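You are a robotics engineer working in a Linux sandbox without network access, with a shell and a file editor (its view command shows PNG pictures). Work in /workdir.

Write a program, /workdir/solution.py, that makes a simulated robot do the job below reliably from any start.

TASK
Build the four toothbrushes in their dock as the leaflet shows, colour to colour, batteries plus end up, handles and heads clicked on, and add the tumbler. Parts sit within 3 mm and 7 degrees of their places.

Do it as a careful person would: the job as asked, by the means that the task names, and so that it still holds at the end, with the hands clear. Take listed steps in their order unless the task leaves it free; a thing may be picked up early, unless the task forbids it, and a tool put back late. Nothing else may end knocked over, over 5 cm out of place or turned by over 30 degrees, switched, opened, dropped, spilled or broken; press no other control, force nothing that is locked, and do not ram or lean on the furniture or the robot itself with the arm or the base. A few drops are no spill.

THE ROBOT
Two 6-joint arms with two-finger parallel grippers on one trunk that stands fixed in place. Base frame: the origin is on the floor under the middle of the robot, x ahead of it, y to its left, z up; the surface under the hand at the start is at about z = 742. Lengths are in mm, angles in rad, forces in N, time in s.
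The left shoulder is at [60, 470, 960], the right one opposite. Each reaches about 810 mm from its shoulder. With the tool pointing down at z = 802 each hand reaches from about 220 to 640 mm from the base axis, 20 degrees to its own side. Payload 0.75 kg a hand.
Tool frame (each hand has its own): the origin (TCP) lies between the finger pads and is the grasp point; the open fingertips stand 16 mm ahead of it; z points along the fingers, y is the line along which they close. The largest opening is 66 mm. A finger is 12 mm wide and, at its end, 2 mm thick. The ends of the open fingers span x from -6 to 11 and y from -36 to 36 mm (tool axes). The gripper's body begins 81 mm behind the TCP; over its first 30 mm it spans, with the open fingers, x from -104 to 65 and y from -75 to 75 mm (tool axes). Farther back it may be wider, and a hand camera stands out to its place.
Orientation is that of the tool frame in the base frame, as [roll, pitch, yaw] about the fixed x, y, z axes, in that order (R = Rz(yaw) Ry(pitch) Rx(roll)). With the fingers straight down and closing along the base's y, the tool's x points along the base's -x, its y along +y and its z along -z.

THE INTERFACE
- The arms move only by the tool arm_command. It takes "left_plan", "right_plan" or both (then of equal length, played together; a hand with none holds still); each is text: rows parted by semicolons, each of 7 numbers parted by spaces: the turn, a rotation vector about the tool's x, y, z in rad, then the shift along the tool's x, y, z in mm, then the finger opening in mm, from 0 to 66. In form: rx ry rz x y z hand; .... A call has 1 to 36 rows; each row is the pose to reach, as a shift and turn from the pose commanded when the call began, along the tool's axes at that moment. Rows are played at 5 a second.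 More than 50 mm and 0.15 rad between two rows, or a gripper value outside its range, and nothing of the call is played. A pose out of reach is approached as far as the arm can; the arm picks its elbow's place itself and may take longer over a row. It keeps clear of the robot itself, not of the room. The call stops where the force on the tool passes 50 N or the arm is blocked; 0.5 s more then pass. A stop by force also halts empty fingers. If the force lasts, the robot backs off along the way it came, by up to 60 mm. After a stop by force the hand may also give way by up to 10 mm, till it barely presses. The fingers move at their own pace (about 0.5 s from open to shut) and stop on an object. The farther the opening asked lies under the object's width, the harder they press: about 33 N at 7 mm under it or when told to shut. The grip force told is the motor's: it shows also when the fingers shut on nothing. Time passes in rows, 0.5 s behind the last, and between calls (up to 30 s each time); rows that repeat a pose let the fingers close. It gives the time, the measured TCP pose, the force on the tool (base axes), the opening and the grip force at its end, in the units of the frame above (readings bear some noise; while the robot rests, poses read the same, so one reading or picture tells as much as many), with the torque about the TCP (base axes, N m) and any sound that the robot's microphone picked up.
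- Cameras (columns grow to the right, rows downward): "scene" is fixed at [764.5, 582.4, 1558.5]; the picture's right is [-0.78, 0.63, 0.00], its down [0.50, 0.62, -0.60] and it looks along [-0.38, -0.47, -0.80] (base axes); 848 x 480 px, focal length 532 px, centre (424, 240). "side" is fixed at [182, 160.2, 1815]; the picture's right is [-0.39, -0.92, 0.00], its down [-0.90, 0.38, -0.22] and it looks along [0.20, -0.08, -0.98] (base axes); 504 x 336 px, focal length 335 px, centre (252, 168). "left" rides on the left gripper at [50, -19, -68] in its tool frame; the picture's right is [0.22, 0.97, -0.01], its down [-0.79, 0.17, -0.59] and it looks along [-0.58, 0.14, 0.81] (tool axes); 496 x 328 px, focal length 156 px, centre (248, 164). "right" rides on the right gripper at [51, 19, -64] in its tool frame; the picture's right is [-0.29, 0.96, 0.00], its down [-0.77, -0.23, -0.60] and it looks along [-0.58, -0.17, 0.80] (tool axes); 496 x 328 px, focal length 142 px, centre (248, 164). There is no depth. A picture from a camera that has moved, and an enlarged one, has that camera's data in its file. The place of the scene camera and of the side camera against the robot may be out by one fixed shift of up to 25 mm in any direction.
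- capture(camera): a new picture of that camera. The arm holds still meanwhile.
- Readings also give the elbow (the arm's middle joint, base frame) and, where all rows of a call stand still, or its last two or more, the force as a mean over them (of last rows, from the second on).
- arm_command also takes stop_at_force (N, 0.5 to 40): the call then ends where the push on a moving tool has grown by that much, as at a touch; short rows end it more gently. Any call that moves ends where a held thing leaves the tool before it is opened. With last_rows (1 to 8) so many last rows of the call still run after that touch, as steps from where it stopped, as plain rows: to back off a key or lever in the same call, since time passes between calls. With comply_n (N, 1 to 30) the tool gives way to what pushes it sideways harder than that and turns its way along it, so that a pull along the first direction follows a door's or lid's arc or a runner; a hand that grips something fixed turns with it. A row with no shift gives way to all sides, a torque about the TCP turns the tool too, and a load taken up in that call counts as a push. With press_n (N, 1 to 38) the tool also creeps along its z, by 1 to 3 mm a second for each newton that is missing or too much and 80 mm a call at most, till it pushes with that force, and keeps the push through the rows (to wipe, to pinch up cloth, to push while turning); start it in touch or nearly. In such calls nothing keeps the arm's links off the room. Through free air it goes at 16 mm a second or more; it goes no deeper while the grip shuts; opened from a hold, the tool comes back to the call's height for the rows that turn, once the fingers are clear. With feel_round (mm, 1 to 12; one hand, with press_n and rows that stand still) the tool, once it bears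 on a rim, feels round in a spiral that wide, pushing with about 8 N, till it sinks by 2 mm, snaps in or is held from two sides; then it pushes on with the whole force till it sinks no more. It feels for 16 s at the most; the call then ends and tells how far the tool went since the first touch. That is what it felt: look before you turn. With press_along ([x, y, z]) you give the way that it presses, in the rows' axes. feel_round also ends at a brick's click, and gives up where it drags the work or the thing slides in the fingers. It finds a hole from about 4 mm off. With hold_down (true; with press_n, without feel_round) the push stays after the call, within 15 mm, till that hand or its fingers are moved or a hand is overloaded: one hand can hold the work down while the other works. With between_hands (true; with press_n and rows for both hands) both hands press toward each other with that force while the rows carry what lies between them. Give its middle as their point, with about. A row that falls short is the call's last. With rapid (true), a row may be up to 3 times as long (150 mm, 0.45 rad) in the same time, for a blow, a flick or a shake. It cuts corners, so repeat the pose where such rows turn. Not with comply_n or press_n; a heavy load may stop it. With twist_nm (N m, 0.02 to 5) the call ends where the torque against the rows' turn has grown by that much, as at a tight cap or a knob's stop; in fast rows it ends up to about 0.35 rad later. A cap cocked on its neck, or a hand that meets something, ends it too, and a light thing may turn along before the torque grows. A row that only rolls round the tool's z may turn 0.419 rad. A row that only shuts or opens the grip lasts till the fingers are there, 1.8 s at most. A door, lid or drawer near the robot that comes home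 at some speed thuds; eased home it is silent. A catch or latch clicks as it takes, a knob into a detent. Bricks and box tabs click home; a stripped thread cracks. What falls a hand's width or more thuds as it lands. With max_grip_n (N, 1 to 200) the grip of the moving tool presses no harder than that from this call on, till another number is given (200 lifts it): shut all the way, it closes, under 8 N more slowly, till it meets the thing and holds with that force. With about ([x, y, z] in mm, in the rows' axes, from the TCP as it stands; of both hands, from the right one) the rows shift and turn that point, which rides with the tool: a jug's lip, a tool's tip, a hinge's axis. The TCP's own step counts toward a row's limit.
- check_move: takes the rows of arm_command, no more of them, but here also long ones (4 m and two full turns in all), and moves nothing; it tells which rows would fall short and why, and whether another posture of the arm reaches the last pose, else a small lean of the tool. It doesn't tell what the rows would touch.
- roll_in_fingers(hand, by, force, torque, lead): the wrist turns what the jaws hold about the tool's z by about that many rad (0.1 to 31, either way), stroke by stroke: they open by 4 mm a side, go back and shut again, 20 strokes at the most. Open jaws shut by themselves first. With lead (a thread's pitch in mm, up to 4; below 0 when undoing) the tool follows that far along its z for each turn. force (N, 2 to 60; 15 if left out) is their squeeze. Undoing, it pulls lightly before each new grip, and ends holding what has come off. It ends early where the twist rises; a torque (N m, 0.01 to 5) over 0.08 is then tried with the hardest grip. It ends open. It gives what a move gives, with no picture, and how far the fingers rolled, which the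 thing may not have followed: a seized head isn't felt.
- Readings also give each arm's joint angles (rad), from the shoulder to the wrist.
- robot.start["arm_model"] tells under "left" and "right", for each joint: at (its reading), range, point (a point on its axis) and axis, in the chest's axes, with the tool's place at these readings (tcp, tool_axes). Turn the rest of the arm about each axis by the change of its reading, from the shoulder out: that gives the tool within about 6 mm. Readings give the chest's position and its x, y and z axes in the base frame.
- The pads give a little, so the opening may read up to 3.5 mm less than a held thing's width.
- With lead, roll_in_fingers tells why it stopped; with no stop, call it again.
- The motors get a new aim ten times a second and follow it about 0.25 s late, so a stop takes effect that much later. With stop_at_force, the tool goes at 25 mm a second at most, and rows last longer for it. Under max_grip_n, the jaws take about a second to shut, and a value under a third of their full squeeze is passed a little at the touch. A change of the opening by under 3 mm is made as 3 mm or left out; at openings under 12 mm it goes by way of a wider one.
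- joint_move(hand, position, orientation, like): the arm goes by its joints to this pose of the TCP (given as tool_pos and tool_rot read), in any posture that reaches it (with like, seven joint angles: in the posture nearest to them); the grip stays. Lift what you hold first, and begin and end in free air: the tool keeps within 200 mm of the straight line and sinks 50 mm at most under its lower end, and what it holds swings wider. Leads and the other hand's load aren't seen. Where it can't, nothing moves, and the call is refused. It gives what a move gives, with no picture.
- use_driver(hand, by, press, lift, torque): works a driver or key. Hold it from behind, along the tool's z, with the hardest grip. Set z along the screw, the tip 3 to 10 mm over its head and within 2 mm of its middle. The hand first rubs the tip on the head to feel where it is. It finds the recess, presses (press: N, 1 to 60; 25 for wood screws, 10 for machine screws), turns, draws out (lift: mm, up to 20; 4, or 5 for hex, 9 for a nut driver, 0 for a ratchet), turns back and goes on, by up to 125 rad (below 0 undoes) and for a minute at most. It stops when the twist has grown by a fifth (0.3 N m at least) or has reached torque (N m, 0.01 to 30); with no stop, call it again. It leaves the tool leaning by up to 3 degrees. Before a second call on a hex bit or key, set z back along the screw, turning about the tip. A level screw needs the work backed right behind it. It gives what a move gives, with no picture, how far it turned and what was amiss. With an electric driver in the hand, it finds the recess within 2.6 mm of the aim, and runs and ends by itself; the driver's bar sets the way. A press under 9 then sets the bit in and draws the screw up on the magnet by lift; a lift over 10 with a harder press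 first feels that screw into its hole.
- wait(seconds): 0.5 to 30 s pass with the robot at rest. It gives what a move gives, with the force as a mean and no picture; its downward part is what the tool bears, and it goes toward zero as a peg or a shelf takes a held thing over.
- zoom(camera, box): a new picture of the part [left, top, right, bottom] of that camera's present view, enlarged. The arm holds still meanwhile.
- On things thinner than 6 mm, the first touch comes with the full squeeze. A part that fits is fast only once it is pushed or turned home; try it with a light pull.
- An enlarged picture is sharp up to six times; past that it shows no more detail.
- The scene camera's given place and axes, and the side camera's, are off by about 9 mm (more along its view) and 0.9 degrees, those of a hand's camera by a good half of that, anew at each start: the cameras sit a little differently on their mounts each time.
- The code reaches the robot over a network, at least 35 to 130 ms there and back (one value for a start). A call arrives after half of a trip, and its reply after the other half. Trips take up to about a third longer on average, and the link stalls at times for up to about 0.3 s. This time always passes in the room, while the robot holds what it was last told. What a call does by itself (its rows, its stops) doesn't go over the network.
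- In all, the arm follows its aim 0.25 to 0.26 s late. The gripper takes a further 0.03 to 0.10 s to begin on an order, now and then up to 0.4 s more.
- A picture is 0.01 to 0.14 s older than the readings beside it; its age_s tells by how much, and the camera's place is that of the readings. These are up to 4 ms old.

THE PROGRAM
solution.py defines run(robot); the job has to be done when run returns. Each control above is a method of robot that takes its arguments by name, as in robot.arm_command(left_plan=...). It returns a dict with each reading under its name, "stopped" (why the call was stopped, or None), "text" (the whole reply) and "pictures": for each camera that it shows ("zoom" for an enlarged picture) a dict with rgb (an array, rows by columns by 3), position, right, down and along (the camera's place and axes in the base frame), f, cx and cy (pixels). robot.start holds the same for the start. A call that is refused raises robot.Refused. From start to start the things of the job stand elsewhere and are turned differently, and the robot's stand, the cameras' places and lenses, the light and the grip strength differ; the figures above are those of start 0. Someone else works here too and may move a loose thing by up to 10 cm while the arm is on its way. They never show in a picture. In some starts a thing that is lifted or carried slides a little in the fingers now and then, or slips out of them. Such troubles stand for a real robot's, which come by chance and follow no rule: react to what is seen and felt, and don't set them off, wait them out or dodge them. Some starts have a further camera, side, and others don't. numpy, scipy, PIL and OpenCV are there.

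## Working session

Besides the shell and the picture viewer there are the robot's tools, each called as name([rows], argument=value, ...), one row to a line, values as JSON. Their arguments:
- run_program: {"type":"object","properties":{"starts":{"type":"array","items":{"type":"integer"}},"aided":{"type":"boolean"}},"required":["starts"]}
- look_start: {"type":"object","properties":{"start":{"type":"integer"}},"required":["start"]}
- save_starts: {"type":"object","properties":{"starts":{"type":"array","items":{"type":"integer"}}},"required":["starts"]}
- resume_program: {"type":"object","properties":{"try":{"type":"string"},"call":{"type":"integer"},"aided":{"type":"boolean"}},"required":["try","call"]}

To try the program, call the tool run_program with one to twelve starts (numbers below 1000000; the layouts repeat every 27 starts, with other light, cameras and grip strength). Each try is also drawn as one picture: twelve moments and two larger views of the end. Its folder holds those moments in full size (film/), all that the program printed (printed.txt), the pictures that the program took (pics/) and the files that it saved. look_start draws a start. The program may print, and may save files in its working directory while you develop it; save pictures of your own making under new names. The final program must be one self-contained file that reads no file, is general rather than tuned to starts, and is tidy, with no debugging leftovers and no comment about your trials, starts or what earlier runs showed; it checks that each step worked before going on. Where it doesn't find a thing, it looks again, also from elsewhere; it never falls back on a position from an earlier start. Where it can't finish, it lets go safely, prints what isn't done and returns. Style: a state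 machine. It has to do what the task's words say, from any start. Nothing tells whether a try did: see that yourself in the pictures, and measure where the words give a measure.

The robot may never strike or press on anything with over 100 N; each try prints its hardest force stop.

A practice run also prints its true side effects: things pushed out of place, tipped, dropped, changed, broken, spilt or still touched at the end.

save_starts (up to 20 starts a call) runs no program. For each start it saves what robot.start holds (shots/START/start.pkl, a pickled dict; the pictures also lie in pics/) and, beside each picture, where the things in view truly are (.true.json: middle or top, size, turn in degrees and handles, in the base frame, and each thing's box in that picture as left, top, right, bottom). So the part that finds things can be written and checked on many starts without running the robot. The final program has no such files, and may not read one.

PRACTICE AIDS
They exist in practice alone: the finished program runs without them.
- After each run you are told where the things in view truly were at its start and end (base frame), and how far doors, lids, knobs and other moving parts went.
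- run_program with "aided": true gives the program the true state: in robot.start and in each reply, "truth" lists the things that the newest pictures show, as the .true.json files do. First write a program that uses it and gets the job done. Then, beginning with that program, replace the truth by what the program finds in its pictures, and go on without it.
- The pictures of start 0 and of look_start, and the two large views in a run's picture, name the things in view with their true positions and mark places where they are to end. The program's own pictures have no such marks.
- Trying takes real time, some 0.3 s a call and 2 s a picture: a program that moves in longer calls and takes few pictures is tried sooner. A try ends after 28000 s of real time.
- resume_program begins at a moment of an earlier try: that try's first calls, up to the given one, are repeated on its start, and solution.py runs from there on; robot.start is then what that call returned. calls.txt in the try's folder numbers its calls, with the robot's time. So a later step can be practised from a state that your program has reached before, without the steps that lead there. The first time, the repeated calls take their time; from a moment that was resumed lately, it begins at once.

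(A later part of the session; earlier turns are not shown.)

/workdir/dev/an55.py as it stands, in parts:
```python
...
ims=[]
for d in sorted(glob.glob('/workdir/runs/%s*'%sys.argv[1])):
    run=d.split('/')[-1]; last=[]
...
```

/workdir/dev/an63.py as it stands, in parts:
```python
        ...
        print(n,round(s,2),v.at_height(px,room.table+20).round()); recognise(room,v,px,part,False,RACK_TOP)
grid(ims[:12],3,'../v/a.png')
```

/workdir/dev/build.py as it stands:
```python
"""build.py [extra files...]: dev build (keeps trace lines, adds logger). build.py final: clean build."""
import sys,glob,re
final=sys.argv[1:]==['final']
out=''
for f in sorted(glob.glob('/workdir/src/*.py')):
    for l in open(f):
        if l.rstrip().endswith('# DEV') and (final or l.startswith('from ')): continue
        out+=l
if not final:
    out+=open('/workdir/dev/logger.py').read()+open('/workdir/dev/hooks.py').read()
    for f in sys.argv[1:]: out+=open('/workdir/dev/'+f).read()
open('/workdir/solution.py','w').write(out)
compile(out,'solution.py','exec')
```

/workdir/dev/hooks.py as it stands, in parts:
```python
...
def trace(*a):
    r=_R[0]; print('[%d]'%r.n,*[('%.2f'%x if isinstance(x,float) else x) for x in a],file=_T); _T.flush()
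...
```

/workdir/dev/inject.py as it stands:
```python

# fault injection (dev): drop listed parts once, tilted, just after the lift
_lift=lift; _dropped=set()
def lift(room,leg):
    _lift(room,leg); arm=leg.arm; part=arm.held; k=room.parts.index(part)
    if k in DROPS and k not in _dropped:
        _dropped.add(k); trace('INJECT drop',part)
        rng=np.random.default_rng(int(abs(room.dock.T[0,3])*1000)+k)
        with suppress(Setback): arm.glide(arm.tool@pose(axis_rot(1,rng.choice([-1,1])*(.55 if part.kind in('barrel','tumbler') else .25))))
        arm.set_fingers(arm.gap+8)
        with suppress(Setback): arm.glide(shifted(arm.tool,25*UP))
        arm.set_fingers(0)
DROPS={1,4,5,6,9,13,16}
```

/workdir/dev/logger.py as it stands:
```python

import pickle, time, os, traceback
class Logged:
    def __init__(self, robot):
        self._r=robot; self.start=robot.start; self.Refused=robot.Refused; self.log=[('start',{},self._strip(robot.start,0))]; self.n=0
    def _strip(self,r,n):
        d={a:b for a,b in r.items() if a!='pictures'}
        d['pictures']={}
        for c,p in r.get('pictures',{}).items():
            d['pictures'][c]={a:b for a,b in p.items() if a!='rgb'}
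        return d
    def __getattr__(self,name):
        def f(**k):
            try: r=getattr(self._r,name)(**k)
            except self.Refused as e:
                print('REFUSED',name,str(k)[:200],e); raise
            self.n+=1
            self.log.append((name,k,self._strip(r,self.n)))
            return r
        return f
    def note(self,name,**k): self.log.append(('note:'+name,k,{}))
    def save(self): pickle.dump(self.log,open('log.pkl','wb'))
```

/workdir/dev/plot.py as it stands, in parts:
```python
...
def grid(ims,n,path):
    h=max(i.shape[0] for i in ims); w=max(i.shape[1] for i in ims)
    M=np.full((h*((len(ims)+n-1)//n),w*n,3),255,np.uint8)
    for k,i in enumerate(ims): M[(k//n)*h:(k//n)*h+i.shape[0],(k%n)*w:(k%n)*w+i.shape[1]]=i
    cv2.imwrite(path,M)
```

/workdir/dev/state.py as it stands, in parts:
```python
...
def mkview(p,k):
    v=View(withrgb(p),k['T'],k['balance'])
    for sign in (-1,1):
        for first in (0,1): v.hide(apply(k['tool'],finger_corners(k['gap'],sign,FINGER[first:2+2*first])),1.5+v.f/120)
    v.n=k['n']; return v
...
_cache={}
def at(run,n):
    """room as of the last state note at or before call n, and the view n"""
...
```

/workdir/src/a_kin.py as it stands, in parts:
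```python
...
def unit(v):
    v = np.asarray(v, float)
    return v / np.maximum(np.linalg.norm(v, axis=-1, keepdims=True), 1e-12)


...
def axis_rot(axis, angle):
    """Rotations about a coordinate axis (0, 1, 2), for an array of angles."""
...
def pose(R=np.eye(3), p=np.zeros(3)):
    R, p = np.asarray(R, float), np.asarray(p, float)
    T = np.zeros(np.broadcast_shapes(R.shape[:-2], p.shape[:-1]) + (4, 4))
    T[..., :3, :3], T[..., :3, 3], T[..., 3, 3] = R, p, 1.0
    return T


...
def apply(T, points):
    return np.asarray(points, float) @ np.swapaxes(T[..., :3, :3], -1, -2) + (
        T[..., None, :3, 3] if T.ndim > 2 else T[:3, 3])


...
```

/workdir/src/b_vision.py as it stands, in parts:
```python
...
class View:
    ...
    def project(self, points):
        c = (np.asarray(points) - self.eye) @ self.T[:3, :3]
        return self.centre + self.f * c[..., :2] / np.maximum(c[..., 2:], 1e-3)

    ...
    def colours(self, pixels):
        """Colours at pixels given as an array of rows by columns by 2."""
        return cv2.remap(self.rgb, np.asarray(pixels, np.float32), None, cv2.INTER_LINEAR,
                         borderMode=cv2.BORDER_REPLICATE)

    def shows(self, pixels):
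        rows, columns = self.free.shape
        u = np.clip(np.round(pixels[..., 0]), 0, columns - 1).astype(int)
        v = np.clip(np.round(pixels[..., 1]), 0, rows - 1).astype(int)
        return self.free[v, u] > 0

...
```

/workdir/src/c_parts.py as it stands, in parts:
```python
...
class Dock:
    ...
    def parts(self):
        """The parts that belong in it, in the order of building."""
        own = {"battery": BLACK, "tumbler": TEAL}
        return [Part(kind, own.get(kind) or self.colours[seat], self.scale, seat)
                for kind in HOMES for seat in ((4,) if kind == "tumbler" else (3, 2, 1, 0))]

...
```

run_program(starts=[34,35,38,54,55,56,57,58,59,60,61,62], aided=true)

```text
start 34: the program ran to its end; ended at 1046 s after 734 calls; force stops 0; side effects: none; picture: runs/018_start34/film.png
truly, at the start (base frame, mm): toothbrush dock middle [411.0, -27.0, 757.0], turned 29.0 degrees; orange battery barrel middle [356.0, 478.0, 762.0], turned 169.0 degrees; battery middle [487.0, 132.0, 765.0], turned -157.0 degrees; green battery barrel middle [584.0, 447.0, 762.0], turned 23.0 degrees; battery middle [486.0, 255.0, 765.0], turned 116.0 degrees; purple battery barrel middle [235.0, 174.0, 762.0], turned -67.0 degrees; battery middle [442.0, 131.0, 765.0], turned -165.0 degrees; blue battery barrel middle [279.0, 393.0, 762.0], turned 39.0 degrees; battery middle [512.0, 368.0, 765.0], turned 161.0 degrees; rinsing tumbler middle [356.0, 208.0, 777.0], turned 34.0 degrees; orange motor handle middle [427.0, -364.0, 751.0], turned 157.0 degrees; orange brush head middle [274.0, -277.0, 788.0], turned -81.0 degrees; green motor handle middle [568.0, -267.0, 751.0], turned -30.0 degrees; green brush head middle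 [265.0, -378.0, 788.0], turned -83.0 degrees; purple motor handle middle [290.0, 98.0, 751.0], turned -88.0 degrees; purple brush head middle [265.0, -336.0, 788.0], turned -95.0 degrees
truly, at the end (base frame, mm): toothbrush dock middle [411.0, -27.0, 757.0], turned 29.0 degrees; orange battery barrel middle [314.0, -80.0, 778.0], turned 41.0 degrees; battery middle [361.0, -55.0, 789.0], turned -147.0 degrees; green battery barrel middle [361.0, -55.0, 778.0], turned 85.0 degrees; battery middle [451.0, -5.0, 789.0], turned 146.0 degrees; purple battery barrel middle [406.0, -30.0, 778.0], turned 82.0 degrees; battery middle [406.0, -31.0, 789.0], turned 136.0 degrees; blue battery barrel middle [452.0, -5.0, 778.0], turned -101.0 degrees; battery middle [314.0, -80.0, 789.0], turned 137.0 degrees; rinsing tumbler middle [506.0, 24.0, 793.0], turned 97.0 degrees; orange motor handle middle [314.0, -80.0, 840.0], turned 144.0 degrees; orange brush head middle [315.0, -81.0, 906.0], turned 27.0 degrees; green motor handle middle [361.0, -55.0, 840.0], turned -65.0 degrees; green brush head middle [362.0, -56.0, 906.0], turned 29.0 degrees; purple motor handle middle [406.0, -30.0, 840.0], turned -178.0 degrees; purple brush head middle [407.0, -32.0, 906.0], turned 27.0 degrees
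Setback: the dock stands the other way round
All four toothbrushes and the tumbler are in the dock.

start 35: the program ran to its end; ended at 1090 s after 760 calls; force stops 0; side effects: none; picture: runs/018_start35/film.png
truly, at the start (base frame, mm): toothbrush dock middle [302.0, 23.0, 766.0], turned -95.0 degrees; orange battery barrel middle [223.0, 282.0, 771.0], turned 174.0 degrees; battery middle [261.0, 476.0, 774.0], turned -3.0 degrees; green battery barrel middle [510.0, 254.0, 771.0], turned 92.0 degrees; battery middle [406.0, 160.0, 774.0], turned 21.0 degrees; purple battery barrel middle [392.0, 510.0, 771.0], turned 73.0 degrees; battery middle [480.0, 127.0, 774.0], turned -158.0 degrees; blue battery barrel middle [459.0, 171.0, 771.0], turned 68.0 degrees; battery middle [335.0, 261.0, 774.0], turned -146.0 degrees; rinsing tumbler middle [555.0, -33.0, 786.0], turned -174.0 degrees; orange motor handle middle [429.0, 35.0, 761.0], turned 53.0 degrees; orange brush head middle [238.0, -276.0, 796.0], turned -110.0 degrees; green motor handle middle [466.0, -99.0, 761.0], turned -128.0 degrees; green brush head middle [262.0, -227.0, 796.0], turned -66.0 degrees; purple motor handle middle [361.0, -309.0, 761.0], turned 59.0 degrees; purple brush head middle [228.0, -329.0, 796.0], turned -121.0 degrees
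truly, at the end (base frame, mm): toothbrush dock middle [302.0, 24.0, 766.0], turned -95.0 degrees; orange battery barrel middle [312.0, 130.0, 786.0], turned -105.0 degrees; battery middle [303.0, 28.0, 797.0], turned -22.0 degrees; purple battery barrel middle [303.0, 29.0, 786.0], turned 50.0 degrees; battery middle [307.0, 79.0, 797.0], turned -162.0 degrees; blue battery barrel middle [298.0, -20.0, 786.0], turned 55.0 degrees; rinsing tumbler middle [293.0, -79.0, 801.0], turned -137.0 degrees; orange motor handle middle [312.0, 130.0, 846.0], turned 52.0 degrees; orange brush head middle [310.0, 130.0, 910.0], turned -94.0 degrees; green motor handle middle [307.0, 79.0, 846.0], turned -157.0 degrees; green brush head middle [306.0, 79.0, 911.0], turned -95.0 degrees; purple motor handle middle [303.0, 29.0, 846.0], turned -85.0 degrees; blue motor handle middle [298.0, -20.0, 846.0], turned -25.0 degrees; battery block middle [425.0, 386.0, 759.0], turned -127.0 degrees; peg board middle [249.0, -254.0, 762.0], turned -93.0 degrees
Setback: the fingers did not close on the tumbler
Setback: the tumbler is not seen where it was
All four toothbrushes and the tumbler are in the dock.

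start 38: the program ran to its end; ended at 968 s after 692 calls; force stops 0; side effects: none; picture: runs/018_start38/film.png
truly, at the start (base frame, mm): toothbrush dock middle [328.0, -20.0, 758.0], turned 82.0 degrees; orange battery barrel middle [330.0, 256.0, 764.0], turned 172.0 degrees; battery middle [495.0, 55.0, 767.0], turned 132.0 degrees; green battery barrel middle [355.0, 175.0, 764.0], turned -36.0 degrees; battery middle [522.0, 174.0, 767.0], turned -93.0 degrees; purple battery barrel middle [389.0, 482.0, 764.0], turned -66.0 degrees; battery middle [246.0, 355.0, 767.0], turned 173.0 degrees; blue battery barrel middle [501.0, 474.0, 764.0], turned 116.0 degrees; battery middle [294.0, 303.0, 767.0], turned 174.0 degrees; rinsing tumbler middle [547.0, -73.0, 780.0], turned -136.0 degrees; orange motor handle middle [585.0, -428.0, 753.0], turned -151.0 degrees; orange brush head middle [283.0, -396.0, 790.0], turned -90.0 degrees; green motor handle middle [515.0, -254.0, 753.0], turned -29.0 degrees; green brush head middle [282.0, -306.0, 790.0], turned -90.0 degrees; purple motor handle middle [451.0, -407.0, 753.0], turned 171.0 degrees; purple brush head middle [282.0, -351.0, 790.0], turned -90.0 degrees
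truly, at the end (base frame, mm): toothbrush dock middle [328.0, -20.0, 758.0], turned 82.0 degrees; orange battery barrel middle [311.0, -135.0, 781.0], turned 17.0 degrees; battery middle [335.0, 28.0, 793.0], turned 54.0 degrees; green battery barrel middle [318.0, -81.0, 781.0], turned -160.0 degrees; battery middle [327.0, -26.0, 793.0], turned -114.0 degrees; purple battery barrel middle [326.0, -26.0, 781.0], turned 115.0 degrees; battery middle [311.0, -136.0, 793.0], turned -109.0 degrees; blue battery barrel middle [335.0, 29.0, 781.0], turned 54.0 degrees; battery middle [319.0, -81.0, 793.0], turned 45.0 degrees; rinsing tumbler middle [344.0, 92.0, 797.0], turned 149.0 degrees; orange motor handle middle [311.0, -135.0, 847.0], turned -35.0 degrees; orange brush head middle [313.0, -136.0, 917.0], turned 82.0 degrees; green motor handle middle [318.0, -81.0, 847.0], turned -28.0 degrees; green brush head middle [321.0, -81.0, 918.0], turned 81.0 degrees; purple motor handle middle [326.0, -26.0, 847.0], turned -49.0 degrees; purple brush head middle [328.0, -26.0, 917.0], turned 81.0 degrees
All four toothbrushes and the tumbler are in the dock.

start 54: the program ran to its end; ended at 1045 s after 759 calls; force stops 0; side effects: none; picture: runs/018_start54/film.png
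truly, at the start (base frame, mm): toothbrush dock middle [366.0, -22.0, 759.0], turned -81.0 degrees; orange battery barrel middle [258.0, 176.0, 764.0], turned 24.0 degrees; battery middle [618.0, 312.0, 768.0], turned -140.0 degrees; green battery barrel middle [312.0, 230.0, 764.0], turned -35.0 degrees; battery middle [366.0, 389.0, 768.0], turned 170.0 degrees; purple battery barrel middle [237.0, 447.0, 764.0], turned 21.0 degrees; battery middle [479.0, 9.0, 768.0], turned -65.0 degrees; blue battery barrel middle [570.0, 445.0, 764.0], turned 138.0 degrees; battery middle [398.0, 266.0, 768.0], turned 128.0 degrees; rinsing tumbler middle [474.0, 110.0, 780.0], turned 51.0 degrees; orange motor handle middle [484.0, -225.0, 754.0], turned -170.0 degrees; orange brush head middle [331.0, -275.0, 791.0], turned -109.0 degrees; green motor handle middle [560.0, -149.0, 754.0], turned -104.0 degrees; green brush head middle [330.0, -244.0, 791.0], turned -104.0 degrees; purple motor handle middle [555.0, -351.0, 754.0], turned 158.0 degrees; purple brush head middle [317.0, -355.0, 791.0], turned -110.0 degrees
truly, at the end (base frame, mm): toothbrush dock middle [366.0, -21.0, 759.0], turned -81.0 degrees; orange battery barrel middle [349.0, 91.0, 781.0], turned 124.0 degrees; battery middle [365.0, -15.0, 792.0], turned 169.0 degrees; green battery barrel middle [358.0, 38.0, 781.0], turned -50.0 degrees; purple battery barrel middle [365.0, -15.0, 781.0], turned 70.0 degrees; battery middle [358.0, 38.0, 792.0], turned -121.0 degrees; blue battery barrel middle [373.0, -67.0, 781.0], turned 37.0 degrees; battery middle [373.0, -67.0, 792.0], turned 173.0 degrees; rinsing tumbler middle [383.0, -129.0, 797.0], turned 91.0 degrees; orange motor handle middle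 [349.0, 91.0, 844.0], turned -167.0 degrees; orange brush head middle [347.0, 91.0, 912.0], turned -81.0 degrees; green motor handle middle [358.0, 38.0, 844.0], turned -166.0 degrees; green brush head middle [356.0, 38.0, 912.0], turned -82.0 degrees; purple motor handle middle [365.0, -15.0, 844.0], turned 179.0 degrees; purple brush head middle [363.0, -16.0, 912.0], turned -80.0 degrees; blue motor handle middle [373.0, -67.0, 844.0], turned -65.0 degrees
All four toothbrushes and the tumbler are in the dock.

start 55: the program ran to its end; ended at 1095 s after 771 calls; force stops 0; side effects: none; picture: runs/018_start55/film.png
truly, at the start (base frame, mm): toothbrush dock middle [385.0, -59.0, 758.0], turned -103.0 degrees; orange battery barrel middle [466.0, 140.0, 763.0], turned 57.0 degrees; battery middle [388.0, 187.0, 766.0], turned 1.0 degrees; green battery barrel middle [351.0, 410.0, 763.0], turned 35.0 degrees; battery middle [629.0, 255.0, 766.0], turned -106.0 degrees; purple battery barrel middle [378.0, 327.0, 763.0], turned 49.0 degrees; battery middle [563.0, -4.0, 766.0], turned 174.0 degrees; blue battery barrel middle [483.0, 365.0, 763.0], turned -37.0 degrees; battery middle [336.0, 171.0, 766.0], turned -38.0 degrees; rinsing tumbler middle [524.0, -229.0, 778.0], turned 101.0 degrees; orange motor handle middle [442.0, -536.0, 754.0], turned -52.0 degrees; orange brush head middle [286.0, -325.0, 788.0], turned -62.0 degrees; green motor handle middle [606.0, -352.0, 754.0], turned -92.0 degrees; green brush head middle [269.0, -291.0, 788.0], turned -58.0 degrees; purple motor handle middle [516.0, -116.0, 754.0], turned 81.0 degrees; purple brush head middle [347.0, -356.0, 788.0], turned -65.0 degrees
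truly, at the end (base frame, mm): toothbrush dock middle [385.0, -59.0, 758.0], turned -103.0 degrees; orange battery barrel middle [408.0, 43.0, 778.0], turned -36.0 degrees; battery middle [397.0, -6.0, 789.0], turned -64.0 degrees; green battery barrel middle [397.0, -6.0, 778.0], turned 88.0 degrees; purple battery barrel middle [386.0, -54.0, 778.0], turned -96.0 degrees; battery middle [386.0, -54.0, 789.0], turned 137.0 degrees; blue battery barrel middle [375.0, -100.0, 778.0], turned 165.0 degrees; battery middle [408.0, 43.0, 789.0], turned -39.0 degrees; rinsing tumbler middle [362.0, -157.0, 793.0], turned -135.0 degrees; orange motor handle middle [408.0, 43.0, 837.0], turned 178.0 degrees; orange brush head middle [406.0, 43.0, 899.0], turned -102.0 degrees; green motor handle middle [397.0, -5.0, 837.0], turned 88.0 degrees; green brush head middle [395.0, -5.0, 899.0], turned -102.0 degrees; purple motor handle middle [386.0, -54.0, 837.0], turned 163.0 degrees; purple brush head middle [384.0, -53.0, 899.0], turned -103.0 degrees; blue motor handle middle [375.0, -100.0, 837.0], turned -54.0 degrees
Setback: the fingers did not close on the green barrel
Setback: the green barrel is not seen where it was
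All four toothbrushes and the tumbler are in the dock.

start 56: the program ran to its end; ended at 1129 s after 732 calls; force stops 0; side effects: none; picture: runs/018_start56/film.png
truly, at the start (base frame, mm): toothbrush dock middle [402.0, 121.0, 755.0], turned -170.0 degrees; orange battery barrel middle [226.0, 470.0, 759.0], turned -132.0 degrees; battery middle [202.0, 571.0, 762.0], turned 111.0 degrees; green battery barrel middle [565.0, 477.0, 759.0], turned 7.0 degrees; battery middle [548.0, 214.0, 762.0], turned 160.0 degrees; purple battery barrel middle [401.0, 263.0, 759.0], turned 73.0 degrees; battery middle [283.0, 296.0, 762.0], turned 58.0 degrees; blue battery barrel middle [448.0, 200.0, 759.0], turned 47.0 degrees; battery middle [257.0, 180.0, 762.0], turned -126.0 degrees; rinsing tumbler middle [287.0, 346.0, 774.0], turned -162.0 degrees; orange motor handle middle [453.0, -129.0, 750.0], turned 16.0 degrees; orange brush head middle [314.0, -191.0, 784.0], turned -92.0 degrees; green motor handle middle [535.0, 5.0, 750.0], turned -3.0 degrees; green brush head middle [317.0, -89.0, 784.0], turned -92.0 degrees; purple motor handle middle [479.0, 261.0, 750.0], turned 128.0 degrees; purple brush head middle [315.0, -140.0, 784.0], turned -92.0 degrees
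truly, at the end (base frame, mm): toothbrush dock middle [402.0, 121.0, 755.0], turned -170.0 degrees; orange battery barrel middle [502.0, 139.0, 774.0], turned -51.0 degrees; battery middle [503.0, 140.0, 784.0], turned -56.0 degrees; green battery barrel middle [454.0, 131.0, 774.0], turned 14.0 degrees; battery middle [407.0, 122.0, 784.0], turned 150.0 degrees; purple battery barrel middle [407.0, 122.0, 774.0], turned 0.0 degrees; battery middle [454.0, 131.0, 784.0], turned -37.0 degrees; blue battery barrel middle [360.0, 113.0, 774.0], turned 70.0 degrees; battery middle [360.0, 113.0, 784.0], turned -79.0 degrees; rinsing tumbler middle [305.0, 103.0, 788.0], turned 14.0 degrees; orange motor handle middle [502.0, 139.0, 831.0], turned 98.0 degrees; orange brush head middle [502.0, 141.0, 892.0], turned -169.0 degrees; green motor handle middle [454.0, 131.0, 831.0], turned 98.0 degrees; green brush head middle [454.0, 132.0, 892.0], turned -171.0 degrees; purple motor handle middle [407.0, 122.0, 831.0], turned 60.0 degrees; purple brush head middle [407.0, 123.0, 892.0], turned -170.0 degrees
Setback: the green barrel is no longer where it was
Setback: the green barrel is not seen where it was
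All four toothbrushes and the tumbler are in the dock.

start 57: the program ran to its end; ended at 1154 s after 793 calls; force stops 0; side effects: none; picture: runs/018_start57/film.png
truly, at the start (base frame, mm): toothbrush dock middle [352.0, 118.0, 764.0], turned -86.0 degrees; orange battery barrel middle [420.0, 589.0, 769.0], turned 10.0 degrees; battery middle [453.0, 511.0, 772.0], turned -136.0 degrees; green battery barrel middle [283.0, 23.0, 769.0], turned -59.0 degrees; battery middle [473.0, 253.0, 772.0], turned -63.0 degrees; purple battery barrel middle [563.0, 361.0, 769.0], turned -13.0 degrees; battery middle [420.0, 253.0, 772.0], turned 16.0 degrees; blue battery barrel middle [263.0, 497.0, 769.0], turned -124.0 degrees; battery middle [444.0, 40.0, 772.0], turned -126.0 degrees; rinsing tumbler middle [534.0, 133.0, 785.0], turned -59.0 degrees; orange motor handle middle [539.0, -49.0, 758.0], turned -176.0 degrees; orange brush head middle [269.0, -217.0, 796.0], turned -133.0 degrees; green motor handle middle [622.0, -245.0, 758.0], turned -96.0 degrees; green brush head middle [329.0, -126.0, 796.0], turned -114.0 degrees; purple motor handle middle [388.0, -272.0, 758.0], turned -159.0 degrees; purple brush head middle [222.0, -242.0, 796.0], turned -138.0 degrees
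truly, at the end (base frame, mm): toothbrush dock middle [352.0, 118.0, 764.0], turned -86.0 degrees; orange battery barrel middle [344.0, 234.0, 786.0], turned -85.0 degrees; battery middle [343.0, 234.0, 797.0], turned 168.0 degrees; green battery barrel middle [348.0, 178.0, 786.0], turned -123.0 degrees; battery middle [348.0, 177.0, 797.0], turned -20.0 degrees; purple battery barrel middle [352.0, 124.0, 786.0], turned -73.0 degrees; battery middle [352.0, 124.0, 797.0], turned -43.0 degrees; blue battery barrel middle [356.0, 69.0, 786.0], turned -45.0 degrees; rinsing tumbler middle [359.0, 6.0, 802.0], turned 4.0 degrees; orange motor handle middle [344.0, 234.0, 851.0], turned -125.0 degrees; orange brush head middle [342.0, 233.0, 920.0], turned -88.0 degrees; green motor handle middle [348.0, 178.0, 851.0], turned 77.0 degrees; green brush head middle [346.0, 178.0, 920.0], turned -88.0 degrees; purple motor handle middle [352.0, 124.0, 851.0], turned -157.0 degrees; purple brush head middle [350.0, 124.0, 920.0], turned -86.0 degrees; blue motor handle middle [356.0, 69.0, 851.0], turned -61.0 degrees
All four toothbrushes and the tumbler are in the dock.

start 58: the program ran to its end; ended at 1011 s after 752 calls; force stops 0; side effects: none; picture: runs/018_start58/film.png
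truly, at the start (base frame, mm): toothbrush dock middle [359.0, -80.0, 761.0], turned -100.0 degrees; orange battery barrel middle [448.0, 338.0, 766.0], turned -82.0 degrees; battery middle [363.0, 281.0, 770.0], turned -9.0 degrees; green battery barrel middle [467.0, -106.0, 766.0], turned -118.0 degrees; battery middle [445.0, 279.0, 770.0], turned 168.0 degrees; purple battery barrel middle [555.0, 121.0, 766.0], turned -79.0 degrees; battery middle [524.0, -67.0, 770.0], turned 21.0 degrees; blue battery barrel middle [596.0, 311.0, 766.0], turned 102.0 degrees; battery middle [356.0, 246.0, 770.0], turned 174.0 degrees; rinsing tumbler middle [440.0, -209.0, 783.0], turned 89.0 degrees; orange motor handle middle [494.0, -322.0, 755.0], turned 1.0 degrees; orange brush head middle [231.0, -319.0, 794.0], turned -95.0 degrees; green motor handle middle [406.0, -445.0, 755.0], turned -136.0 degrees; green brush head middle [262.0, -410.0, 794.0], turned -45.0 degrees; purple motor handle middle [457.0, -1.0, 755.0], turned 28.0 degrees; purple brush head middle [236.0, -360.0, 794.0], turned -88.0 degrees
truly, at the end (base frame, mm): toothbrush dock middle [359.0, -80.0, 761.0], turned -100.0 degrees; orange battery barrel middle [379.0, 36.0, 784.0], turned -77.0 degrees; battery middle [370.0, -20.0, 795.0], turned -115.0 degrees; green battery barrel middle [370.0, -19.0, 784.0], turned -77.0 degrees; battery middle [379.0, 36.0, 795.0], turned 100.0 degrees; purple battery barrel middle [359.0, -74.0, 784.0], turned -98.0 degrees; battery middle [350.0, -128.0, 795.0], turned -9.0 degrees; blue battery barrel middle [350.0, -128.0, 784.0], turned 136.0 degrees; rinsing tumbler middle [338.0, -192.0, 800.0], turned 133.0 degrees; orange motor handle middle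 [379.0, 36.0, 850.0], turned -178.0 degrees; orange brush head middle [377.0, 36.0, 921.0], turned -100.0 degrees; green motor handle middle [370.0, -19.0, 850.0], turned 174.0 degrees; green brush head middle [368.0, -19.0, 921.0], turned -100.0 degrees; purple motor handle middle [359.0, -74.0, 850.0], turned 136.0 degrees; purple brush head middle [357.0, -74.0, 921.0], turned -100.0 degrees; blue motor handle middle [350.0, -128.0, 850.0], turned -89.0 degrees
Setback: the blue head is no longer where it was
All four toothbrushes and the tumbler are in the dock.

start 59: the program ran to its end; ended at 1041 s after 729 calls; force stops 0; side effects: none; picture: runs/018_start59/film.png
truly, at the start (base frame, mm): toothbrush dock middle [337.0, -2.0, 763.0], turned -73.0 degrees; orange battery barrel middle [299.0, 183.0, 768.0], turned -32.0 degrees; battery middle [528.0, 183.0, 771.0], turned 156.0 degrees; green battery barrel middle [446.0, 140.0, 768.0], turned -13.0 degrees; battery middle [311.0, 286.0, 771.0], turned -34.0 degrees; purple battery barrel middle [366.0, 238.0, 768.0], turned 133.0 degrees; battery middle [450.0, 53.0, 771.0], turned -12.0 degrees; blue battery barrel middle [380.0, 437.0, 768.0], turned 145.0 degrees; battery middle [271.0, 346.0, 771.0], turned 92.0 degrees; rinsing tumbler middle [497.0, 120.0, 783.0], turned 38.0 degrees; orange motor handle middle [575.0, -30.0, 757.0], turned 123.0 degrees; orange brush head middle [396.0, -288.0, 794.0], turned -100.0 degrees; green motor handle middle [550.0, -118.0, 757.0], turned -166.0 degrees; green brush head middle [436.0, -253.0, 794.0], turned -117.0 degrees; purple motor handle middle [469.0, -84.0, 757.0], turned 136.0 degrees; purple brush head middle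 [395.0, -336.0, 794.0], turned -95.0 degrees
truly, at the end (base frame, mm): toothbrush dock middle [337.0, -2.0, 763.0], turned -73.0 degrees; orange battery barrel middle [305.0, 102.0, 783.0], turned -41.0 degrees; battery middle [320.0, 53.0, 795.0], turned -171.0 degrees; green battery barrel middle [321.0, 53.0, 783.0], turned -50.0 degrees; battery middle [350.0, -47.0, 795.0], turned -139.0 degrees; purple battery barrel middle [335.0, 4.0, 783.0], turned 83.0 degrees; battery middle [335.0, 4.0, 795.0], turned -32.0 degrees; blue battery barrel middle [350.0, -46.0, 783.0], turned -173.0 degrees; battery middle [305.0, 103.0, 795.0], turned -39.0 degrees; rinsing tumbler middle [367.0, -104.0, 799.0], turned 116.0 degrees; orange motor handle middle [305.0, 102.0, 845.0], turned 169.0 degrees; orange brush head middle [303.0, 102.0, 911.0], turned -72.0 degrees; green motor handle middle [321.0, 53.0, 845.0], turned -167.0 degrees; green brush head middle [319.0, 53.0, 911.0], turned -73.0 degrees; purple motor handle middle [335.0, 4.0, 845.0], turned -62.0 degrees; purple brush head middle [333.0, 3.0, 911.0], turned -73.0 degrees
All four toothbrushes and the tumbler are in the dock.

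start 60: the program ran to its end; ended at 1074 s after 779 calls; force stops 0; side effects: none; picture: runs/018_start60/film.png
truly, at the start (base frame, mm): toothbrush dock middle [346.0, 33.0, 751.0], turned 94.0 degrees; orange battery barrel middle [472.0, 169.0, 757.0], turned 42.0 degrees; battery middle [306.0, 459.0, 760.0], turned 177.0 degrees; green battery barrel middle [578.0, 261.0, 757.0], turned 171.0 degrees; battery middle [521.0, 169.0, 760.0], turned 79.0 degrees; purple battery barrel middle [235.0, 270.0, 757.0], turned 90.0 degrees; battery middle [500.0, 120.0, 760.0], turned 62.0 degrees; blue battery barrel middle [526.0, 359.0, 757.0], turned 4.0 degrees; battery middle [618.0, 369.0, 760.0], turned -163.0 degrees; rinsing tumbler middle [407.0, 277.0, 773.0], turned -90.0 degrees; orange motor handle middle [640.0, -330.0, 746.0], turned 58.0 degrees; orange brush head middle [367.0, -299.0, 783.0], turned -53.0 degrees; green motor handle middle [464.0, -199.0, 746.0], turned 14.0 degrees; green brush head middle [312.0, -223.0, 783.0], turned -53.0 degrees; purple motor handle middle [442.0, 39.0, 746.0], turned -154.0 degrees; purple brush head middle [340.0, -261.0, 783.0], turned -53.0 degrees
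truly, at the end (base frame, mm): toothbrush dock middle [346.0, 33.0, 751.0], turned 94.0 degrees; orange battery barrel middle [354.0, -85.0, 774.0], turned -74.0 degrees; battery middle [355.0, -85.0, 786.0], turned -2.0 degrees; green battery barrel middle [350.0, -29.0, 774.0], turned 128.0 degrees; battery middle [347.0, 26.0, 786.0], turned 50.0 degrees; purple battery barrel middle [346.0, 26.0, 774.0], turned -161.0 degrees; battery middle [343.0, 83.0, 786.0], turned 24.0 degrees; blue battery barrel middle [343.0, 82.0, 774.0], turned -59.0 degrees; battery middle [351.0, -29.0, 786.0], turned 140.0 degrees; rinsing tumbler middle [338.0, 146.0, 790.0], turned 48.0 degrees; orange motor handle middle [354.0, -85.0, 840.0], turned -38.0 degrees; orange brush head middle [356.0, -85.0, 911.0], turned 93.0 degrees; green motor handle middle [350.0, -29.0, 840.0], turned -45.0 degrees; green brush head middle [352.0, -29.0, 911.0], turned 93.0 degrees; purple motor handle middle [346.0, 26.0, 840.0], turned -149.0 degrees; purple brush head middle [348.0, 26.0, 911.0], turned 91.0 degrees
All four toothbrushes and the tumbler are in the dock.

start 61: the program ran to its end; ended at 998 s after 682 calls; force stops 0; side effects: none; picture: runs/018_start61/film.png
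truly, at the start (base frame, mm): toothbrush dock middle [411.0, -27.0, 757.0], turned 29.0 degrees; orange battery barrel middle [356.0, 478.0, 762.0], turned 169.0 degrees; battery middle [487.0, 132.0, 765.0], turned -157.0 degrees; green battery barrel middle [584.0, 447.0, 762.0], turned 23.0 degrees; battery middle [486.0, 255.0, 765.0], turned 116.0 degrees; purple battery barrel middle [235.0, 174.0, 762.0], turned -67.0 degrees; battery middle [442.0, 131.0, 765.0], turned -165.0 degrees; blue battery barrel middle [279.0, 393.0, 762.0], turned 39.0 degrees; battery middle [512.0, 368.0, 765.0], turned 161.0 degrees; rinsing tumbler middle [356.0, 208.0, 777.0], turned 34.0 degrees; orange motor handle middle [426.0, -364.0, 751.0], turned 157.0 degrees; orange brush head middle [274.0, -277.0, 788.0], turned -81.0 degrees; green motor handle middle [568.0, -267.0, 751.0], turned -30.0 degrees; green brush head middle [265.0, -378.0, 788.0], turned -83.0 degrees; purple motor handle middle [289.0, 93.0, 751.0], turned -97.0 degrees; purple brush head middle [265.0, -336.0, 788.0], turned -95.0 degrees
truly, at the end (base frame, mm): toothbrush dock middle [411.0, -27.0, 757.0], turned 29.0 degrees; orange battery barrel middle [315.0, -80.0, 778.0], turned -101.0 degrees; green battery barrel middle [360.0, -54.0, 778.0], turned 90.0 degrees; purple battery barrel middle [406.0, -30.0, 778.0], turned 74.0 degrees; blue battery barrel middle [452.0, -5.0, 778.0], turned -103.0 degrees; battery middle [315.0, -80.0, 789.0], turned 163.0 degrees; rinsing tumbler middle [506.0, 24.0, 793.0], turned 111.0 degrees; orange motor handle middle [315.0, -80.0, 840.0], turned 145.0 degrees; orange brush head middle [316.0, -82.0, 906.0], turned 28.0 degrees; green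 motor handle middle [360.0, -54.0, 840.0], turned -58.0 degrees; green brush head middle [361.0, -56.0, 906.0], turned 28.0 degrees; purple motor handle middle [406.0, -30.0, 840.0], turned -155.0 degrees; purple brush head middle [407.0, -32.0, 906.0], turned 28.0 degrees; blue motor handle middle [452.0, -5.0, 840.0], turned -73.0 degrees; blue brush head middle [453.0, -7.0, 906.0], turned 27.0 degrees; battery block middle [450.0, 394.0, 750.0], turned -138.0 degrees
All four toothbrushes and the tumbler are in the dock.

start 62: the program ran to its end; ended at 979 s after 722 calls; force stops 0; side effects: none; picture: runs/018_start62/film.png
truly, at the start (base frame, mm): toothbrush dock middle [302.0, 23.0, 766.0], turned -95.0 degrees; orange battery barrel middle [223.0, 282.0, 771.0], turned 174.0 degrees; battery middle [262.0, 476.0, 774.0], turned -3.0 degrees; green battery barrel middle [510.0, 253.0, 771.0], turned 92.0 degrees; battery middle [406.0, 160.0, 774.0], turned 21.0 degrees; purple battery barrel middle [392.0, 510.0, 771.0], turned 73.0 degrees; battery middle [480.0, 127.0, 774.0], turned -158.0 degrees; blue battery barrel middle [460.0, 171.0, 771.0], turned 68.0 degrees; battery middle [335.0, 261.0, 774.0], turned -146.0 degrees; rinsing tumbler middle [555.0, -33.0, 786.0], turned -174.0 degrees; orange motor handle middle [429.0, 35.0, 761.0], turned 53.0 degrees; orange brush head middle [238.0, -276.0, 796.0], turned -110.0 degrees; green motor handle middle [466.0, -99.0, 761.0], turned -128.0 degrees; green brush head middle [262.0, -227.0, 796.0], turned -66.0 degrees; purple motor handle middle [361.0, -309.0, 761.0], turned 59.0 degrees; purple brush head middle [228.0, -329.0, 796.0], turned -121.0 degrees
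truly, at the end (base frame, mm): toothbrush dock middle [302.0, 24.0, 766.0], turned -95.0 degrees; orange battery barrel middle [312.0, 130.0, 786.0], turned -120.0 degrees; battery middle [313.0, 131.0, 797.0], turned 161.0 degrees; green battery barrel middle [308.0, 80.0, 786.0], turned 75.0 degrees; battery middle [303.0, 30.0, 797.0], turned -18.0 degrees; purple battery barrel middle [303.0, 30.0, 786.0], turned -20.0 degrees; battery middle [307.0, 80.0, 797.0], turned 156.0 degrees; blue battery barrel middle [299.0, -21.0, 786.0], turned 15.0 degrees; battery middle [299.0, -21.0, 797.0], turned 166.0 degrees; rinsing tumbler middle [293.0, -79.0, 801.0], turned -66.0 degrees; orange motor handle middle [312.0, 130.0, 846.0], turned 43.0 degrees; orange brush head middle [310.0, 130.0, 910.0], turned -93.0 degrees; green motor handle middle [308.0, 80.0, 846.0], turned -136.0 degrees; green brush head middle [306.0, 80.0, 911.0], turned -94.0 degrees; purple motor handle middle [303.0, 30.0, 846.0], turned -84.0 degrees; purple brush head middle [302.0, 30.0, 910.0], turned -94.0 degrees
All four toothbrushes and the tumbler are in the dock.
```

```bash
cd /workdir/dev && cat > an66.py <<'E'
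from state import *
import state
ims=[]
for d in sorted(glob.glob('/workdir/runs/%s*'%sys.argv[1]))[:12]:
    run=d.split('/')[-1]; room,_=at(run,1); log,arms,V=state._cache[run]
    if not room.leaflet: print(run,'no leaflet'); continue
    T,lo,hi=room.leaflet
    P=apply(T,np.stack(np.meshgrid(np.linspace(lo[0],hi[0],480),[0],np.linspace(hi[2],-10,330),indexing='ij'),-1)[:,0].transpose(1,0,2).reshape(-1,3))
    best=None
    for n,(p,k) in V.items():
        if n>130: break
        v=mkview(p,k); sc=v.shows(v.project(P[::97])).mean()**6*v.f/np.linalg.norm(P.mean(0)-v.eye)*abs(unit(P.mean(0)-v.eye)@T[:3,1])
        if best is None or sc>best[0]: best=sc,v
    v=best[1]; im=np.clip(v.colours(v.project(P).reshape(330,480,2))[:,:,::-1]*1.2,0,255).astype('u1').copy(); cv2.putText(im,run[4:],(5,15),0,.5,(0,0,255)); ims.append(im); state._cache.clear()
grid(ims,4,'../v/a.png')
E
python an66.py 018
```

```text
(no output)
```

View /workdir/v/a.png

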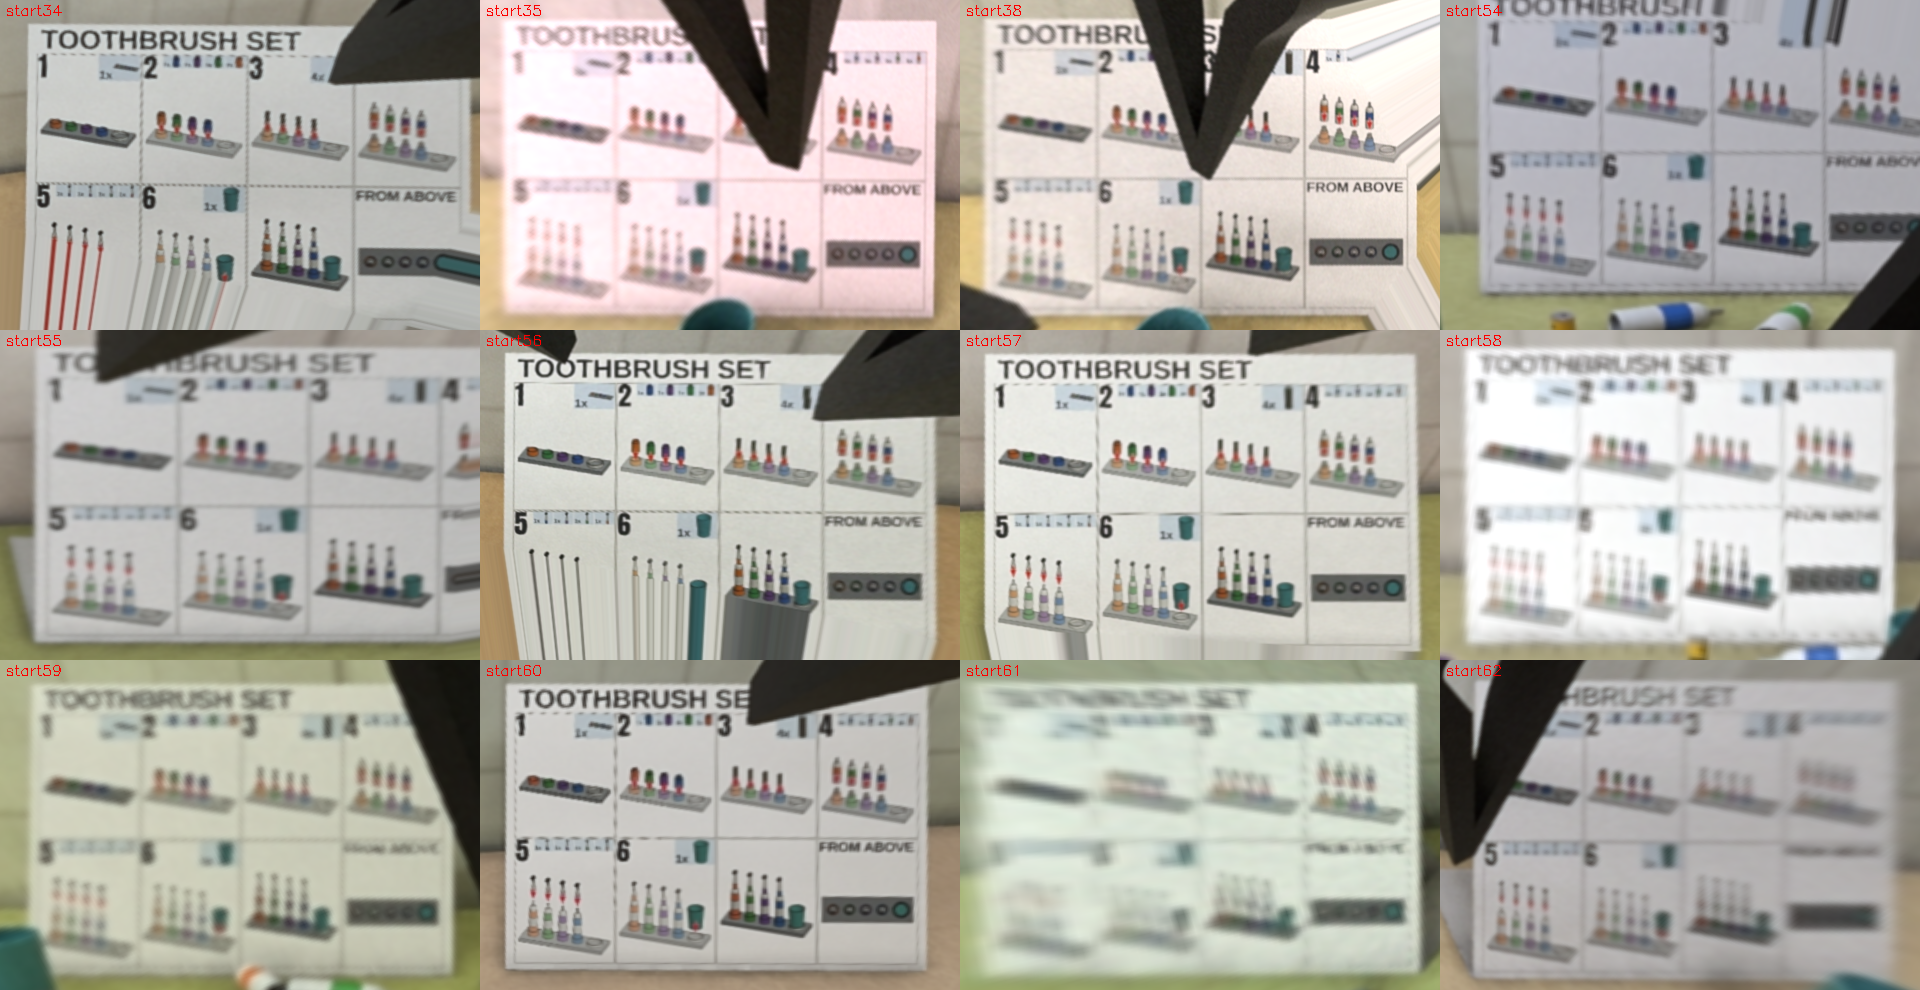

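```bash
cd /workdir && cat >> dev/inject.py <<'E'
DROPS={1,5,6,10,14,15}
_push_home=push_home; _carry=carry; _bad=set()
def push_home(room,arm,goal):
    k=room.parts.index(arm.held)
    if k in (8,13) and k not in _bad:
        _bad.add(k); trace('INJECT no push',arm.held,arm.clicks); arm.held.in_dock=True; arm.held.clicked|=arm.clicks>0; return
    _push_home(room,arm,goal)
def carry(room,leg,goal):
    k=room.parts.index(leg.arm.held)
    if k==12 and k not in _bad and leg.stop is None:
        _bad.add(k); trace('INJECT turned'); goal=goal@pose(axis_rot(2,.25))
    return _carry(room,leg,goal)
E
python dev/build.py inject.py
```

```text
(no output)
```

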